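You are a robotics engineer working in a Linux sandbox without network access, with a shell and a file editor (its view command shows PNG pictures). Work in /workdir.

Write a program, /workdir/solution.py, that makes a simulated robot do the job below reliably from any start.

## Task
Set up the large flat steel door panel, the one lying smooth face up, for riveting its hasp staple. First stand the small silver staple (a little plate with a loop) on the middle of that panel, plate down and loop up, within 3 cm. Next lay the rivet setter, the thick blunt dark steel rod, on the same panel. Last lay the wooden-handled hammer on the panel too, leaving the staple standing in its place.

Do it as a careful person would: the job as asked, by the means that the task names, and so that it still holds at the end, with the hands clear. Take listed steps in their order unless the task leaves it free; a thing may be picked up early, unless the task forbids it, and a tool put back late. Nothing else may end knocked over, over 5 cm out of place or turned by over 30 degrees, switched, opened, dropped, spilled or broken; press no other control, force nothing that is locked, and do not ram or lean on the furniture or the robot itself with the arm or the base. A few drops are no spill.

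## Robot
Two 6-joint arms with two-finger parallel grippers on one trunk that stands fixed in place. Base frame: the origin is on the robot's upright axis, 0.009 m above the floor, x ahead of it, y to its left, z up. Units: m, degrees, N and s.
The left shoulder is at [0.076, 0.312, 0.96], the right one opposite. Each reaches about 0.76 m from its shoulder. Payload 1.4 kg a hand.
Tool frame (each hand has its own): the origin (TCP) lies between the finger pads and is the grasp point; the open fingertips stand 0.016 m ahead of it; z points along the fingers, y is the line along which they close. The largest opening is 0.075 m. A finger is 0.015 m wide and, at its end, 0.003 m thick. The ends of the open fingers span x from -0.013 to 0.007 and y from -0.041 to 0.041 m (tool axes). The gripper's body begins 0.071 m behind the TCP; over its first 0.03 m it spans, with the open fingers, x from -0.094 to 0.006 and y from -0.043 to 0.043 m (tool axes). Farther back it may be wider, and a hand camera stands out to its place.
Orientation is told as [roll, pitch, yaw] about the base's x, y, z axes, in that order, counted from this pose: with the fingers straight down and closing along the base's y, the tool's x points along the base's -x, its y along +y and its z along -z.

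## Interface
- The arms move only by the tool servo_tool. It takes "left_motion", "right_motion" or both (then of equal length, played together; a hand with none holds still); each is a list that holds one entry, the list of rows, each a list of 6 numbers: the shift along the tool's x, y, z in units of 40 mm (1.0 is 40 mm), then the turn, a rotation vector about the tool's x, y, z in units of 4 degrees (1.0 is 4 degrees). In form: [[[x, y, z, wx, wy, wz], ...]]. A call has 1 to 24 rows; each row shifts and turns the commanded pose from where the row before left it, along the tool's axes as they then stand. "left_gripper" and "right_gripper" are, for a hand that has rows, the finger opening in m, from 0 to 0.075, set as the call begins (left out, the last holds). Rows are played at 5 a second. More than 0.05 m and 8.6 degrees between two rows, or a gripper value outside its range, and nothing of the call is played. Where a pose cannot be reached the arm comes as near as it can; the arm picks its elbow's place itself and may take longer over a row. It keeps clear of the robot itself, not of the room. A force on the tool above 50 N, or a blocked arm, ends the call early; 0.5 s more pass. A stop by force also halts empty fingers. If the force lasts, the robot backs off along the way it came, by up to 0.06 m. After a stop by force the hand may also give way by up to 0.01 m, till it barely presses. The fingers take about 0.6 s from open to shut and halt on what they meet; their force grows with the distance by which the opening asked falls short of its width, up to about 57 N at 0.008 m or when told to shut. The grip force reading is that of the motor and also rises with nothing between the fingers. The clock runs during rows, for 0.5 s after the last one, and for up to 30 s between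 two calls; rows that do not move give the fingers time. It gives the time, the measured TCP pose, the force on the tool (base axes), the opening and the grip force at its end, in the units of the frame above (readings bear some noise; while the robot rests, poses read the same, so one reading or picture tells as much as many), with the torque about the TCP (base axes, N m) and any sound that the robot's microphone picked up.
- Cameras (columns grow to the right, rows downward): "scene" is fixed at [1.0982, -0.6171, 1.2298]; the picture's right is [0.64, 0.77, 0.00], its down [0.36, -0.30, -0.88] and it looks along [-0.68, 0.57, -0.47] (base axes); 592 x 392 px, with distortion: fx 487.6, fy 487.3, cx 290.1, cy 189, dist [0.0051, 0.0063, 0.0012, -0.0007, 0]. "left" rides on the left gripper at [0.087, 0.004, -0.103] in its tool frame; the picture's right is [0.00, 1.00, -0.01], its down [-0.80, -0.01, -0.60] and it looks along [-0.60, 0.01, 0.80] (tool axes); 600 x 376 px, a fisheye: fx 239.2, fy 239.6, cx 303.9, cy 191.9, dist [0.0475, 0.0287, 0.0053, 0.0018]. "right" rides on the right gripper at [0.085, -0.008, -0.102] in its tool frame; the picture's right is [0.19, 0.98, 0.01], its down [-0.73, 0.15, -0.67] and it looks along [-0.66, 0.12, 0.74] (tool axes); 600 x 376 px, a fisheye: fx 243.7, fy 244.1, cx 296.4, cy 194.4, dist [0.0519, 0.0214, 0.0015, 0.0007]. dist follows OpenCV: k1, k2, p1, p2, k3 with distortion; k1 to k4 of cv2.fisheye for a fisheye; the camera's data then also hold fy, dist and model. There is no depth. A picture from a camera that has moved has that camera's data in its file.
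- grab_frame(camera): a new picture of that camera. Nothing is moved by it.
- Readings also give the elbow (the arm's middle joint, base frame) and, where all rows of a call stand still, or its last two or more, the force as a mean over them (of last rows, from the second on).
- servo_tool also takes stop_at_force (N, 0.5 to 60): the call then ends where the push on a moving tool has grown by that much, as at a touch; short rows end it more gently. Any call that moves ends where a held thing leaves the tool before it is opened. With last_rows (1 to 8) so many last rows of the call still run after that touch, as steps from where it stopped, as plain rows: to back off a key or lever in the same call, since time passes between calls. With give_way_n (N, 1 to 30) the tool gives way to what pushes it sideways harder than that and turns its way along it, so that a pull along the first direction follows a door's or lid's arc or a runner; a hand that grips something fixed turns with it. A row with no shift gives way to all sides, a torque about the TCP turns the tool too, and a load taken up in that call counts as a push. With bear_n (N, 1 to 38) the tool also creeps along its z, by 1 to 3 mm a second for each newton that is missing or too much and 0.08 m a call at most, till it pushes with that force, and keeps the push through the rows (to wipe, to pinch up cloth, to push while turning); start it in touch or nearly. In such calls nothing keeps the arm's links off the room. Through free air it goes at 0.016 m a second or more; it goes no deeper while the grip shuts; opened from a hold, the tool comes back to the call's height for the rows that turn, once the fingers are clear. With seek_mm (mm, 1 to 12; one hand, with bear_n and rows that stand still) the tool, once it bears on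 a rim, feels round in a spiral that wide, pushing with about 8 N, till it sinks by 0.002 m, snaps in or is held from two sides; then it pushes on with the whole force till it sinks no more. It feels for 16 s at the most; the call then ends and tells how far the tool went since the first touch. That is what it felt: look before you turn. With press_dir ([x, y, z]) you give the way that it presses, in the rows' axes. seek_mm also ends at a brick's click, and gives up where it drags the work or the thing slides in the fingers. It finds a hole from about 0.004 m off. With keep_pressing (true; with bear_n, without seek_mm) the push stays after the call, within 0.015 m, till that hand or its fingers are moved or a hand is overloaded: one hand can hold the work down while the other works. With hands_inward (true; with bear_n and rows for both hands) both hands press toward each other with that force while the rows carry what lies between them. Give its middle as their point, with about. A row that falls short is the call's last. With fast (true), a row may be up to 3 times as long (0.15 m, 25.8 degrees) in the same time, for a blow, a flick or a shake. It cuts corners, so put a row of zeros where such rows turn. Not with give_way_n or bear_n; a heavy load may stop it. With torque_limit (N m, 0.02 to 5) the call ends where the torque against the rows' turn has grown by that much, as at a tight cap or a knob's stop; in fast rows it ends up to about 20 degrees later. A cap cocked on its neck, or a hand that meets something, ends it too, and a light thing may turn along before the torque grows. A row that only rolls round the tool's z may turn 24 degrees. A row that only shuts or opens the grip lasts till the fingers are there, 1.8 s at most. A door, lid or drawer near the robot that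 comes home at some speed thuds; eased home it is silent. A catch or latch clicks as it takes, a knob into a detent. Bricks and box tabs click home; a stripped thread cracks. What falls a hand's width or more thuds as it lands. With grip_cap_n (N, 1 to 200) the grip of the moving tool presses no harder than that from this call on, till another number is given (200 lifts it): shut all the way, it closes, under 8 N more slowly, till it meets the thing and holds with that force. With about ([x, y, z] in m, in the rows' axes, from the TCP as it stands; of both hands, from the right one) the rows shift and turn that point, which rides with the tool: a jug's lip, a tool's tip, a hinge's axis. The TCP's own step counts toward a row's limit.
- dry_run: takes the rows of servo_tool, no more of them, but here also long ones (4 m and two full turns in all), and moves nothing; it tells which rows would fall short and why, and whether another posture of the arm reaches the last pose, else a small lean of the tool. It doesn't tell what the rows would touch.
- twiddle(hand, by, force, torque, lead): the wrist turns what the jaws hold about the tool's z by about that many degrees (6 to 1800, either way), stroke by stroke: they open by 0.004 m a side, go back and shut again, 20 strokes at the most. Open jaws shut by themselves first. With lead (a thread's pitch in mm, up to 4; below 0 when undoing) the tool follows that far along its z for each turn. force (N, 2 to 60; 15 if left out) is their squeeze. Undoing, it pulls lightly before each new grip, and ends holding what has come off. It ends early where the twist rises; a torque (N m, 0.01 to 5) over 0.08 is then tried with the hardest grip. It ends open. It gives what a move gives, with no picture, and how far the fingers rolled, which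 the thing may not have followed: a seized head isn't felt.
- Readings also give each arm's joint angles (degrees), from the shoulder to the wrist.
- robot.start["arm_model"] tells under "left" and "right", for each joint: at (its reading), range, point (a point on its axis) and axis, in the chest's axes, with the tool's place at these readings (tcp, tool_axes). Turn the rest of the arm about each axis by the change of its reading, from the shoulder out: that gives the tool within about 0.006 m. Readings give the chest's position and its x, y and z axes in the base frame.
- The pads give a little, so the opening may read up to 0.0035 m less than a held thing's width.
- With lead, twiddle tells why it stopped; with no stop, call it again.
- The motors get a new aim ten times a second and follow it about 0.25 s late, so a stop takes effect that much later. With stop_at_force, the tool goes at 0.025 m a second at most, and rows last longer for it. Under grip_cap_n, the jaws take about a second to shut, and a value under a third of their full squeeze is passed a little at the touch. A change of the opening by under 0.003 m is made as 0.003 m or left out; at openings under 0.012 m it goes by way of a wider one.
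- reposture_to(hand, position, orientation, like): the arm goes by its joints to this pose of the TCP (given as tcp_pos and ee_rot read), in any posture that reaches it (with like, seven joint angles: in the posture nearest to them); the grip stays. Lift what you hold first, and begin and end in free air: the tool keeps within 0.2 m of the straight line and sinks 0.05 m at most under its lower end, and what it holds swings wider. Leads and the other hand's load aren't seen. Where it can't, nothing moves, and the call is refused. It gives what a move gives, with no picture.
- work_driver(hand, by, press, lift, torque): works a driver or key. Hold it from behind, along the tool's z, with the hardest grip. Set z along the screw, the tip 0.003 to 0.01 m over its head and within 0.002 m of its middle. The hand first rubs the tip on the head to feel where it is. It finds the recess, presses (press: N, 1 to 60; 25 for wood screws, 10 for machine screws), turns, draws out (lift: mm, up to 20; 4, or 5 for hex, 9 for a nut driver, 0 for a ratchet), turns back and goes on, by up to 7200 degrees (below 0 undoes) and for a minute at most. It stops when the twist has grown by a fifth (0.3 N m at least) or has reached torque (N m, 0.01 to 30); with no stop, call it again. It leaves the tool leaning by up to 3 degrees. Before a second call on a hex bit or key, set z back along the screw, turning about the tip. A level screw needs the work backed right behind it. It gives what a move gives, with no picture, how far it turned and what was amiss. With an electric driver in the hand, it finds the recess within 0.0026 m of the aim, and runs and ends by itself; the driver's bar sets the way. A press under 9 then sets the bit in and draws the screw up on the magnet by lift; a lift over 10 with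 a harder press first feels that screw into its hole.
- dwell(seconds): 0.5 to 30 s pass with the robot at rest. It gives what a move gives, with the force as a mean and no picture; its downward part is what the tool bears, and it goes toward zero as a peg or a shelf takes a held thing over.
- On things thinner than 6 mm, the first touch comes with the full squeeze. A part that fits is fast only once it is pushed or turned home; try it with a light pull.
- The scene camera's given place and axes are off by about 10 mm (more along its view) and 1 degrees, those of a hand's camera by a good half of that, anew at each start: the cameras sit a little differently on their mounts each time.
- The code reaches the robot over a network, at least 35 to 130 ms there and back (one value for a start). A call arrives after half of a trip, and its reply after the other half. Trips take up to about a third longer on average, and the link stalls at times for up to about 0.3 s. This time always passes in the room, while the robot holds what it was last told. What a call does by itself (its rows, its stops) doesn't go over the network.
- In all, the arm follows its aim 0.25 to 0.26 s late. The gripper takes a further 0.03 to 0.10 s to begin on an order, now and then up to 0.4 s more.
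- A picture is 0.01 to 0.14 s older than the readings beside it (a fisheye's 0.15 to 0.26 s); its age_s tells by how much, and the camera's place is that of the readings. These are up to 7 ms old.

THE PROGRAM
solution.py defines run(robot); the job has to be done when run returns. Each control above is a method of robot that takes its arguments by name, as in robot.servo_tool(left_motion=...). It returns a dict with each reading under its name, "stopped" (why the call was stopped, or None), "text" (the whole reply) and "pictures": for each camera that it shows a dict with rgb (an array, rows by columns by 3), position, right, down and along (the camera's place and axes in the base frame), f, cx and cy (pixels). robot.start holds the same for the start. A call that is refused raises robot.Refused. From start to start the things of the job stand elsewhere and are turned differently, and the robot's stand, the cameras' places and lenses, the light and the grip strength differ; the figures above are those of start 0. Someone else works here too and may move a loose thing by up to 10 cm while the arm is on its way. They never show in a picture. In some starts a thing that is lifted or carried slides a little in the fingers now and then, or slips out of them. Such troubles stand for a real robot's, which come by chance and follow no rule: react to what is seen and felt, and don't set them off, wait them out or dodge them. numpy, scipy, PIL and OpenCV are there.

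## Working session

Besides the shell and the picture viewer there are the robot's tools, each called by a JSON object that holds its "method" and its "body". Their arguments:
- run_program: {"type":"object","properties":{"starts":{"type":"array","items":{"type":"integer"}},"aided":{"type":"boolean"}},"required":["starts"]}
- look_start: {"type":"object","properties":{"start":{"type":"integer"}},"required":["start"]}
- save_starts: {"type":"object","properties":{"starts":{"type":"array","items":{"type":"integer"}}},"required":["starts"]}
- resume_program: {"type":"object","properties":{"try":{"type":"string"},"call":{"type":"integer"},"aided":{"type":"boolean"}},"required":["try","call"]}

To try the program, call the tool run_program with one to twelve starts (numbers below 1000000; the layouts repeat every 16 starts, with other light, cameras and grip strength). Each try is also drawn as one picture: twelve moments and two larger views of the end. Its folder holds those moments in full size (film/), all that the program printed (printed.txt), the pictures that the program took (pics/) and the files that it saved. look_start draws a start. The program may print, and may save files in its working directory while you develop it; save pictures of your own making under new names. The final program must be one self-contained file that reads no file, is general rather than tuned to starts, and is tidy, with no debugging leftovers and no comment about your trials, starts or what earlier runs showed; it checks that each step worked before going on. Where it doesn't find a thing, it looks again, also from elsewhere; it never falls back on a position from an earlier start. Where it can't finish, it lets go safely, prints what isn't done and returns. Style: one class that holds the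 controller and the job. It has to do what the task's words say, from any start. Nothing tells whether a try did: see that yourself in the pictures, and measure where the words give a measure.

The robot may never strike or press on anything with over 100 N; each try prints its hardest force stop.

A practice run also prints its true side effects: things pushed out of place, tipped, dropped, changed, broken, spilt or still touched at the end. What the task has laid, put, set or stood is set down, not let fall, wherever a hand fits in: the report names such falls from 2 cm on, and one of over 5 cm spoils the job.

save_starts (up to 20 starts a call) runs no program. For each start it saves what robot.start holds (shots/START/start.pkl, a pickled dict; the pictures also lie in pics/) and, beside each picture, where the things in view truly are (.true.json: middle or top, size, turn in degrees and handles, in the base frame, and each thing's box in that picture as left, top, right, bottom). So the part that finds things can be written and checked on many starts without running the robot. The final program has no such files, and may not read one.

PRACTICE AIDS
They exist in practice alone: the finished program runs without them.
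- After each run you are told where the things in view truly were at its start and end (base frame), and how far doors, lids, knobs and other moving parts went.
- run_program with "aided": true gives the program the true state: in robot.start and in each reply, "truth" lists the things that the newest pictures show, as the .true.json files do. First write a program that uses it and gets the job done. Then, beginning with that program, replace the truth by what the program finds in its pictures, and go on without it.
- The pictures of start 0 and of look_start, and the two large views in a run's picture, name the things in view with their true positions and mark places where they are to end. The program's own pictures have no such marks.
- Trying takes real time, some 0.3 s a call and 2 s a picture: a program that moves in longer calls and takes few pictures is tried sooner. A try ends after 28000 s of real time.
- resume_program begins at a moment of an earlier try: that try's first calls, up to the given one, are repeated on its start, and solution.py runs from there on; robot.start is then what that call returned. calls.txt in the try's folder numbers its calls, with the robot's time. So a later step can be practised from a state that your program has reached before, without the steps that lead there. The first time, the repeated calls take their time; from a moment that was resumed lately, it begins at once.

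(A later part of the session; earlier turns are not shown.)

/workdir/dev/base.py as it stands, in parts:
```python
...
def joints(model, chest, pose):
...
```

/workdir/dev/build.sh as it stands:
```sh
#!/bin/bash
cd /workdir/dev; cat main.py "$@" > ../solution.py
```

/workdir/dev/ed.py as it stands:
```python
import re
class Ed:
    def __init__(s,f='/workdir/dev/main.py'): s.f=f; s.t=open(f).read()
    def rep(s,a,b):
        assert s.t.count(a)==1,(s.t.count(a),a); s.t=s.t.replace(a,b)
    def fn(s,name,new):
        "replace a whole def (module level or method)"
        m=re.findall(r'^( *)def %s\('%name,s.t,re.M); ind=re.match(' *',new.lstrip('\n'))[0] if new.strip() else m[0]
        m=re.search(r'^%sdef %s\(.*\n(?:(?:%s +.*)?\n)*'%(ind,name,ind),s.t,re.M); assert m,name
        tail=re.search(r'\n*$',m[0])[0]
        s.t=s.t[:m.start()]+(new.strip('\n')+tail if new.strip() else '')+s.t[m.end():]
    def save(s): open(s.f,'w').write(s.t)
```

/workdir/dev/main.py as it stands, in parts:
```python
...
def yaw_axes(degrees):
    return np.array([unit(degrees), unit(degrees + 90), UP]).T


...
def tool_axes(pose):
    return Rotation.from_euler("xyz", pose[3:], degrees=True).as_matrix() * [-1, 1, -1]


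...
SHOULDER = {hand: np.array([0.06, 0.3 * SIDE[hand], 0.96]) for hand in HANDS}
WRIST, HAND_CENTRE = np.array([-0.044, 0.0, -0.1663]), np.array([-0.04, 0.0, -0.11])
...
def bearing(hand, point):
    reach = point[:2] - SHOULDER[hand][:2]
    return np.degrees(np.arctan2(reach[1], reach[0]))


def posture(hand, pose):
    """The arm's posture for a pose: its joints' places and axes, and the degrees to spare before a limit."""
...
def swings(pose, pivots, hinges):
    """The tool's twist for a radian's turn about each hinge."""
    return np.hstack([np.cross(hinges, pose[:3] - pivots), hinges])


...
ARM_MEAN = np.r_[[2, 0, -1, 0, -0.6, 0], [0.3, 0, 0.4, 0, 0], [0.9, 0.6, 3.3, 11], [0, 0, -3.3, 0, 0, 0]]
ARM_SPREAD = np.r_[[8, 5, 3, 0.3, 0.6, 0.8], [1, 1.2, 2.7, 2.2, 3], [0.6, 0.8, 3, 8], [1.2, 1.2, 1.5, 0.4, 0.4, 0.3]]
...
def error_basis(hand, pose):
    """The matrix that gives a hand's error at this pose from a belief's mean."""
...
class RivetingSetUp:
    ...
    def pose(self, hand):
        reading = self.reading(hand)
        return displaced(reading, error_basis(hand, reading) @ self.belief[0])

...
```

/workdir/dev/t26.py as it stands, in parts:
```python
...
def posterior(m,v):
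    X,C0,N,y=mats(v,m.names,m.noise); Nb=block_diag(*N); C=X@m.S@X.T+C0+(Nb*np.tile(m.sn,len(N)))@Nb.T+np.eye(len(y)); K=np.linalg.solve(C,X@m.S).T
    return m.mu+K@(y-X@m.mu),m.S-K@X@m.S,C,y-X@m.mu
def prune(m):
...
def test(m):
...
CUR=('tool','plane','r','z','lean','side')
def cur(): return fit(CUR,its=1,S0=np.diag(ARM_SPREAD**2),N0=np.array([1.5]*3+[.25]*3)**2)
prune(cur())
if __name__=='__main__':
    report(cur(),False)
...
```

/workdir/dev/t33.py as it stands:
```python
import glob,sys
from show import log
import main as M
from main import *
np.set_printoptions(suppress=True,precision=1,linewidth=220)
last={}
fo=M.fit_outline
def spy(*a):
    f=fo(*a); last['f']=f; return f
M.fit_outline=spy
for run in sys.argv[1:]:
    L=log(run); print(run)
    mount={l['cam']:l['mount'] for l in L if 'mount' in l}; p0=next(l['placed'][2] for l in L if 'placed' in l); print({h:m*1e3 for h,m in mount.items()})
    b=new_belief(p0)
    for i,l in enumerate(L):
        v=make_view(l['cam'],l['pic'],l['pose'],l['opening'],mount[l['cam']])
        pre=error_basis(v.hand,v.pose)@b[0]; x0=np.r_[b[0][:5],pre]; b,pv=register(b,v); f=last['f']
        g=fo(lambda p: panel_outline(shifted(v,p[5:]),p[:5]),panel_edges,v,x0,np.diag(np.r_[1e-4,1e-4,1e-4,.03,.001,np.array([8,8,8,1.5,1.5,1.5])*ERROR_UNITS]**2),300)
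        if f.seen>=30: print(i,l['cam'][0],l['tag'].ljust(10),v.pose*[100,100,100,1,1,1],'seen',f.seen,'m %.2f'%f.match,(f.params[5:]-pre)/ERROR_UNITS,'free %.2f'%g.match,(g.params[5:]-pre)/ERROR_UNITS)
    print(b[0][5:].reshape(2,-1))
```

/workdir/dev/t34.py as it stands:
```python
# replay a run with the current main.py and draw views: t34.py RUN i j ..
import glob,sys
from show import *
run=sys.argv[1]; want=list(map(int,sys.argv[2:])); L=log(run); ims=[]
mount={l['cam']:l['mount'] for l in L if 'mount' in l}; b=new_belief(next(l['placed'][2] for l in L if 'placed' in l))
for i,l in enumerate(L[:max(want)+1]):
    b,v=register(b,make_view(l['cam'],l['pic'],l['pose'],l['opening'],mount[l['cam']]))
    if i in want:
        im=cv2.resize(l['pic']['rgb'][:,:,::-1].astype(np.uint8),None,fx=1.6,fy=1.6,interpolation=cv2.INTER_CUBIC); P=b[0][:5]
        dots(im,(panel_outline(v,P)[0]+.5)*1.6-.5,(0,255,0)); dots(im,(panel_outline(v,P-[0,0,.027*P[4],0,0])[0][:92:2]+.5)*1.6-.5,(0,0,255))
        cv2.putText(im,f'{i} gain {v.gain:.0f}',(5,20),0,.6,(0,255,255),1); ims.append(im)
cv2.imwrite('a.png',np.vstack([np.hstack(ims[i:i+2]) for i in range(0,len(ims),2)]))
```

View /workdir/dev/a.png

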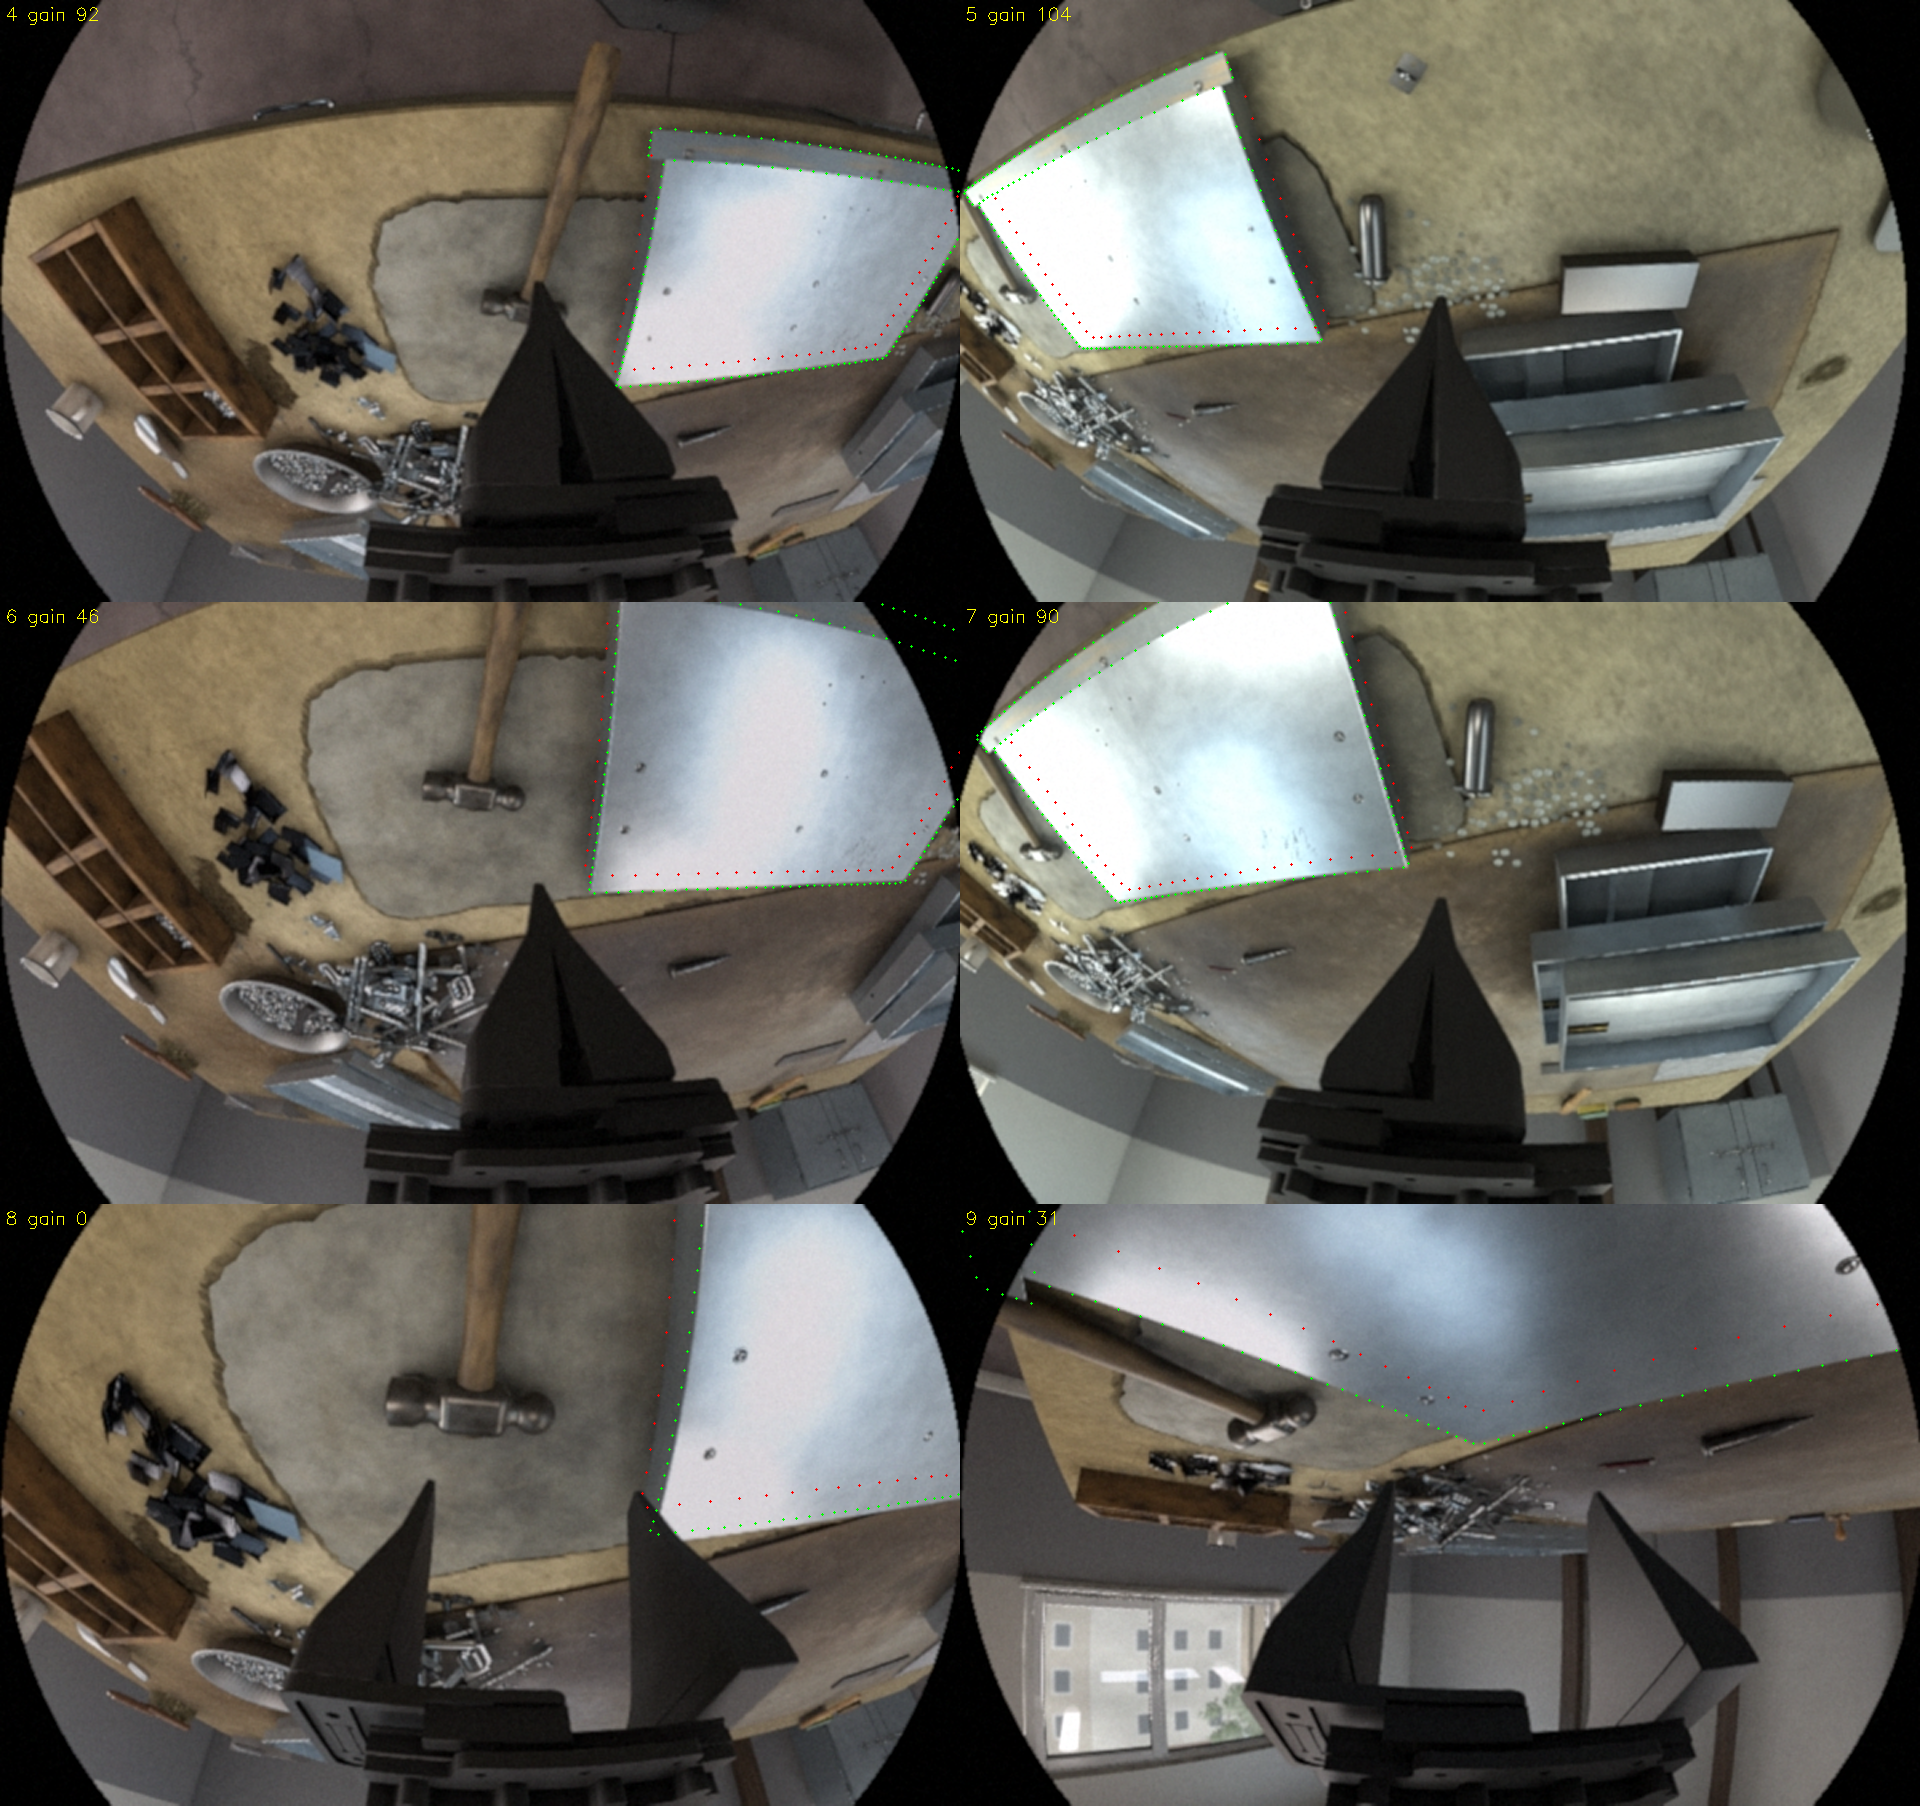

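```bash
cd /workdir/dev; cat > t35.py <<'EOF'
import pickle,sys
src=open('t26.py').read().replace("prune(cur())\n","")
src=src[:src.index("if __name__")].replace("def cur():","def cur_():")
exec(src)
for s,h,v in G:
    for d in v: d['B']['new']=error_basis(h,d['pose'])[:,5:].reshape(6,2,-1).sum(1)
np.set_printoptions(precision=1)
def model(extra):
    sd=np.concatenate([ARM_SPREAD]+[np.array(x,float) for x in extra.values()])
    return SimpleNamespace(names=('new',*extra),noise=('base',),S=np.diag(sd**2),mu=np.r_[ARM_MEAN,np.zeros(len(sd)-len(ARM_MEAN))],sn=np.array([.8,.9,.6,.1,.1,.16])**2)
def ll(m,v):
    th,_,C,r=posterior(m,v); return -.5*r@np.linalg.solve(C,r)-.5*np.linalg.slogdet(C)[1],r@np.linalg.solve(C,r)/len(r),th
T=[3,3,3,.7,.7,.7]
E={n:{n:[4]*9 if n=='grad' else [8,8,8,1.5,1.5,1.5] if n[0]=='l' and n!='lean' else T} for n in ('l1','l2','l3','l4','plane','base','r','z','lean','side','bear','grad')}
print(list(E))
for s,h,v in sorted(G,key=lambda g:(g[0]%16,g[1])):
    l0,chi,_=ll(model({}),v)
    R=[ll(model(e),v) for e in E.values()]; g=np.array([r[0]-l0 for r in R]); k=g.argmax()
    if g.max()>3: print(s%16,s,h[0],len(v),'chi %.1f'%chi,g.round().astype(int),list(E)[k],R[k][2][len(ARM_MEAN):])
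EOF
OMP_NUM_THREADS=1 timeout 560 python3 t35.py
```

```text
['l1', 'l2', 'l3', 'l4', 'plane', 'base', 'r', 'z', 'lean', 'side', 'bear', 'grad']
3 227 r 19 chi 1.2 [-4  4 -5 -4 -1 -1  1  1 -4 -5 -2 -1] l2 [-5.5  1.5 -5.4 -0.3 -0.  -0.2]
4 212 l 26 chi 3.7 [15 76  4  4 19 11 45 33 13 19 23 38] l2 [ 0.9  2.6  4.8 -0.6 -0.6  1.4]
4 228 l 26 chi 2.5 [12 56  4  5 17 13 38 14  8 10 27 25] l2 [ 0.6  4.3  3.4 -0.6 -0.8  1.1]
4 20 r 8 chi 2.5 [ 1 15  6 -1  6  3 20 20 12  1  7 28] grad [-4.9 -2.3  0.4 -1.3 -2.3 -1.2  2.4  4.4 -3.4]
4 212 r 26 chi 3.1 [18 67 10 11 24 24 75 46 18 19 30 77] grad [-3.6 -5.6  4.  -0.7 -1.5  2.9  5.5 -1.2 -1.4]
4 228 r 26 chi 2.9 [36 39 10 25 24 31 67 52 44 16 33 86] grad [-6.5 -4.1  3.2  0.6 -1.6  3.9  2.7 -1.4 -0.8]
5 229 l 13 chi 0.7 [-1 -4 -1 -1  3  2 -6 -7 -2 -2 -4 -4] plane [-3.  -0.1 -0.1 -0.1 -0.5 -1.1]
6 6 l 26 chi 1.4 [14 13  4  4  9  2  7  7 -1  0 15 15] bear [ 0.5 -5.9  1.7  0.1 -0.3 -0.2]
6 22 l 14 chi 1.5 [ 5 11  8  6  4 -1 10  1 -3  1  6 13] grad [-4.5 -2.2  1.2 -0.9 -2.6  0.4  0.6  0.7 -1.2]
6 38 l 21 chi 1.4 [  7   4   1   2   3  -2   3   6 -10  -1   7  12] grad [-1.4 -0.6  1.5 -1.1 -1.7  0.7  3.1  2.2 -0.3]
6 214 l 17 chi 1.7 [14 12 16  9 11  1  4 -1 -4  0 13 13] l3 [-8.5  8.7  2.   0.5  0.1  0.1]
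6 230 l 26 chi 1.1 [ 4  8  7  2  4 -2  3  3 -4  0  4  4] l2 [-4.7  5.2 -6.3  0.4 -0.3  0.1]
8 200 r 22 chi 0.8 [ 1 -3 -4 -2  4 -1 -2  0 -5  0 -4  6] grad [-0.2 -0.2  1.   0.5 -2.4 -0.   4.5 -0.3 -0.9]
11 219 l 13 chi 1.2 [ 1 -3  3  0  2  3 -5 -6 -4 -2  2 -2] base [ 0.9  0.3 -1.5  0.3 -1.1 -0.6]
12 220 l 15 chi 0.8 [ 1 -5 -1  1  3  0 -5 -6 -2 -2 -1 -4] plane [-4.   0.5 -0.4 -0.1 -0.4 -0.3]
13 13 l 23 chi 2.9 [ 4 30  4  2 11 12 22 11  8  4 18 31] grad [-4.8 -6.4 -2.1  2.3  0.   0.1  2.2 -0.2 -0.9]
13 221 l 15 chi 3.2 [ 7 24  8  1  2  0  9 11  5  2  4  8] l2 [ -4.    3.1 -14.2   0.5  -0.1  -0.9]
15 15 l 23 chi 4.8 [ 43 153  44  17  33  20 109 121  21  25  46 164] grad [-7.9 -4.7  2.9  0.9 -2.6 -1.9  5.7  3.8 -0.2]
15 223 l 16 chi 3.4 [25 71 33 20 22 14 67 41 16 25 24 77] grad [-7.3 -4.9  0.8  1.4 -3.7 -1.6  4.1  2.6 -1.9]
```

```bash
cd /workdir/dev
cat > t36.py <<'EOF'
src=open('t35.py').read(); exec(src[:src.index("T=[3,3")])
np.set_printoptions(precision=2)
ALL=list(G); hard=[g for g in ALL if g[0]%16==4 or (g[0]%16,g[1]) in((13,'left'),(15,'left'),(6,'left'))]; easy=[g for g in ALL if not any(g is x for x in hard)]
t=[1,1,1,.25,.25,.25]
for tag,e in [('none',{}),('grad2',dict(grad=[2]*9)),('grad3',dict(grad=[3]*9)),('grad4',dict(grad=[4]*9)),('grad3 plane',dict(grad=[3]*9,plane=[2,2,2,.5,.5,.5])),
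  ('grad3 l2',dict(grad=[3]*9,l2=[4,4,4,.6,.6,.6])),('l2',dict(l2=[5,5,5,.8,.8,.8])),('grad3 rz',dict(grad=[3]*9,r=t,z=t,bear=t)),('all',dict(grad=[3]*9,r=t,z=t,bear=t,lean=t,side=t,plane=[2,2,2,.5,.5,.5]))]:
    m=model(e); out=[]
    for grp in (hard,easy):
        G[:]=grp; R=np.array([ll(m,v)[:2] for _,_,v in grp]); out+=['| ll %.0f chi %.2f'%(R[:,0].sum(),R[:,1].mean()),test(m)[0][:3]]
    print(tag.ljust(12),*out,flush=True)
m=SimpleNamespace(names=CUR,noise=('base',),S=np.diag(np.r_[2, 2, 1.5, 0.5, 0.5, 3, 3, 2, 2.5, 2, 2.7, 1.3,[1.5, 1.5, 1.2, 0.3, 0.3, 0.3] * 2, [1.5, 5, 1.5, 0.4, 0.4, 0.4] * 2]**2),mu=np.zeros(36),sn=np.array([1.5]*3+[.25]*3)**2)
for grp in (hard,easy): G[:]=grp; print('old',test(m)[0][:3])
EOF
OMP_NUM_THREADS=1 timeout 560 python3 t36.py
```

```text
none         | ll -3415 chi 2.46 [4.86 4.16 3.09] | ll -7864 chi 0.51 [1.67 1.79 1.54]
grad2        | ll -2826 chi 1.59 [3.97 4.07 2.6 ] | ll -8107 chi 0.42 [1.58 1.91 1.58]
grad3        | ll -2819 chi 1.53 [3.75 4.06 2.41] | ll -8303 chi 0.41 [1.65 1.97 1.68]
grad4        | ll -2832 chi 1.50 [3.73 4.08 2.33] | ll -8470 chi 0.40 [1.77 2.04 1.79]
grad3 plane  | ll -2812 chi 1.50 [3.73 4.02 2.41] | ll -8342 chi 0.40 [1.63 1.94 1.61]
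grad3 l2     | ll -2647 chi 1.28 [3.63 3.99 2.53] | ll -8507 chi 0.39 [1.63 2.04 1.77]
l2           | ll -2832 chi 1.66 [4.32 3.87 3.25] | ll -8149 chi 0.46 [1.53 1.99 1.75]
grad3 rz     | ll -2761 chi 1.36 [3.75 4.02 2.34] | ll -8654 chi 0.38 [1.67 2.   1.64]
all          | ll -2738 chi 1.26 [3.7  3.91 2.33] | ll -8811 chi 0.35 [1.63 1.93 1.56]
old [5.65 4.29 6.19]
old [1.99 2.53 2.02]
```

```bash
cd /workdir/dev; python3 - <<'EOF'
from ed import Ed
e=Ed()
a=e.t.index("# What an arm's readings miss"); b=e.t.index("\n\n\ndef panel_middle")
e.t=e.t[:a]+'''# What an arm's readings miss, as means and spreads in mm and degrees.
ARM_MEAN, ARM_SPREAD = np.hstack([
    ([2, 0, -1, 0, -0.6, 0], [8, 5, 3, 0.4, 0.6, 0.8]),  # shift and turn of its base
    ([0.3, 0, 0.4, 0, 0], [1, 1.2, 2.7, 2.2, 3]),  # offsets of the joints that follow
    ([0.9, 0.6, 3.3, 11], [0.6, 0.8, 3, 8]),  # their flex for each metre of the hand's lever
    ([0] * 9, [20] * 9),  # warp of its workspace, for each metre
    ([0] * 6, [2, 2, 2, 0.5, 0.5, 0.5]),  # shift and turn in its plane
    ([0, 0, -3.3, 0, 0, 0], [1.2, 1.2, 1.5, 0.4, 0.4, 0.3])])  # shift and turn of its fingers
ERROR_UNITS = np.r_[[1e-3] * 3, [np.pi / 180] * 3]
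VIEW_SPREAD = np.array([1.3, 1.5, 1.2, 0.2, 0.2, 0.25]) * ERROR_UNITS'''+e.t[b:]
e.fn('error_basis','''
def error_basis(hand, pose):
    """The matrix that gives a hand's error at this pose from a belief's mean."""
    arm, axes = posture(hand, pose), tool_axes(pose)
    shifts, plane = np.eye(3, 6) * ERROR_UNITS, yaw_axes(bearing(hand, arm.joints[3]))
    turns = np.radians(swings(pose, [*[SHOULDER[hand]] * 3, *arm.joints, arm.joints[3]], [*np.eye(3), *arm.axes, axes[:, 2]]))
    levers = -swings(pose[:3] + axes @ HAND_CENTRE, arm.joints, arm.axes)[:, 2:3]
    warps = np.kron((pose[:3] - SHOULDER[hand] - [0.4, 0, -0.05])[:, None], shifts)
    own = np.vstack([shifts, turns, levers * turns[3:7], warps, *(block_diag(f, f).T * ERROR_UNITS for f in (plane, axes))]).T
    return np.hstack([np.zeros((6, 5)), own * (hand == "left"), own * (hand == "right")])
''')
e.rep('''    telling = fit.seen >= 45 and view.place[2] - mean[2] > 0.06
    found = telling and fit.match > 0.72
''','''    seen = fit.seen if view.place[2] - mean[2] > 0.06 else 0
    found = seen >= 32 and fit.match > 0.72
''')
e.rep("telling and fit.match < 0.63","seen >= 45 and fit.match < 0.63")
e.save()
EOF
export OMP_NUM_THREADS=1; timeout 570 python3 t32.py main.py
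```

```text
015_start212 total 344 good 8 [-2.1 -7.1 -0.7  5.1] [ 0.3 -7.7 -1.6  0.2] n 21 low 0 min 0.76 mean 0.849 innov [3.1 2.1 1.9]
015_start215 total 344 good 5 [ 8.5 -7.5  1.4 11. ] [ 9.1 -7.5  0.9  3.6] n 20 low 0 min 0.75 mean 0.868 innov [0.9 1.1 1.2]
015_start219 total 338 good 5 [-2.  -0.7 -1.4 16.8] [-2.  -0.   0.9 11.5] n 19 low 0 min 0.74 mean 0.843 innov [0.9 0.8 1.1]
015_start220 total 328 good 5 [ 3.2 -0.3  0.8  8.1] [4.9 0.7 0.8 6.4] n 20 low 0 min 0.76 mean 0.873 innov [1.  0.8 1.3]
015_start221 total 326 good 4 [-2.8 -1.  -0.2  9. ] [-3.3  2.2  4.2  1. ] n 17 low 0 min 0.76 mean 0.846 innov [2.5 2.1 1.6]
015_start222 total 340 good 6 [ 1.1  0.1 -2.5  8.9] [ 0.5  2.3 -1.7  3.5] n 17 low 0 min 0.74 mean 0.877 innov [0.8 1.  0.7]
015_start223 total 345 good 5 [-4.  -6.2 -1.3 11.7] [-0.7 -2.2 -0.3 15. ] n 22 low 1 min 0.69 mean 0.852 innov [2.1 1.1 1.3]
020_start224 total 373 good 7 [-0.5  3.3  2.1  3.1] [ 0.5  2.5  0.8 -0.8] n 19 low 0 min 0.80 mean 0.887 innov [0.6 1.  0.9]
020_start225 total 338 good 5 [ 3.6 -3.7 -0.9 14.8] [ 3.1 -2.3 -0.8 10. ] n 20 low 0 min 0.74 mean 0.867 innov [0.5 1.1 0.4]
020_start226 total 335 good 5 [ 2.2 -0.5  0.5 10.8] [ 1.9 -0.3  2.3  4.7] n 13 low 0 min 0.80 mean 0.877 innov [0.8 0.9 1.1]
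020_start227 total 323 good 4 [-2.1  0.3  1.1 -0.5] [ 0.5 -0.1  2.5  0.9] n 17 low 0 min 0.82 mean 0.875 innov [0.5 1.1 0.8]
020_start228 total 351 good 7 [-0.6 -8.2 -2.1 11.9] [ 0.5 -8.1 -1.   3.5] n 24 low 0 min 0.73 mean 0.837 innov [2.  2.1 1.1]
020_start229 total 368 good 4 [ 6.2 -6.6  1.1 15.2] [ 4.9 -4.4  0.7  4.3] n 19 low 0 min 0.75 mean 0.860 innov [0.8 0.8 1.1]
020_start230 total 323 good 3 [-1.9  1.3  1.7 17.5] [-3.8  1.6  1.6  8.4] n 37 low 4 min 0.65 mean 0.820 innov [1.4 1.6 1.3]
020_start231 total 362 good 5 [ 8.8 -6.1 -0.4 13.6] [ 9.  -7.3  0.3  2.6] n 15 low 0 min 0.76 mean 0.875 innov [0.8 1.5 1.1]
020_start232 total 301 good 5 [ 0.5 -4.7 -1.5 14. ] [ 0.1 -6.2 -0.4  7.4] n 17 low 0 min 0.81 mean 0.868 innov [1.  0.7 0.7]
020_start233 total 297 good 4 [-0.4 -2.9  0.7  2.1] [ 2.1 -2.9  0.   2. ] n 15 low 0 min 0.78 mean 0.864 innov [0.5 1.1 1.8]
020_start234 total 264 good 5 [ 1.8  1.7  0.2 10.3] [2.3 1.3 1.2 3.2] n 16 low 0 min 0.82 mean 0.866 innov [0.6 0.9 0.8]
020_start235 total 308 good 4 [-2.9  0.3 -0.7 13.7] [-2.9  0.2  0.3  7.8] n 17 low 0 min 0.75 mean 0.859 innov [0.6 0.9 0.7]
022_start212 total 344 good 8 [-2.1 -7.1 -0.7  5.1] [ 0.  -7.6  2.9 -1.7] n 20 low 0 min 0.76 mean 0.850 innov [3.3 2.5 2.4]
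022_start227 total 323 good 4 [-2.1  0.3  1.1 -0.5] [-0.2  0.4  1.6  2.1] n 19 low 0 min 0.80 mean 0.886 innov [0.4 0.9 1. ]
022_start228 total 348 good 6 [-1.  -8.4 -2.  11.2] [-0.8 -8.2  2.   1.3] n 20 low 0 min 0.72 mean 0.833 innov [3.1 2.3 1.9]
022_start230 total 322 good 4 [-2.5  1.6  2.4 15.4] [-4.4  1.5  3.2  6.5] n 38 low 3 min 0.65 mean 0.806 innov [1.3 1.  1.3]
```

```bash
cd /workdir/dev; ./build.sh tracer.py; python3 -c "import ast;ast.parse(open('/workdir/solution.py').read())"; cp main.py old/main_v5.py
```

```text
(no output)
```

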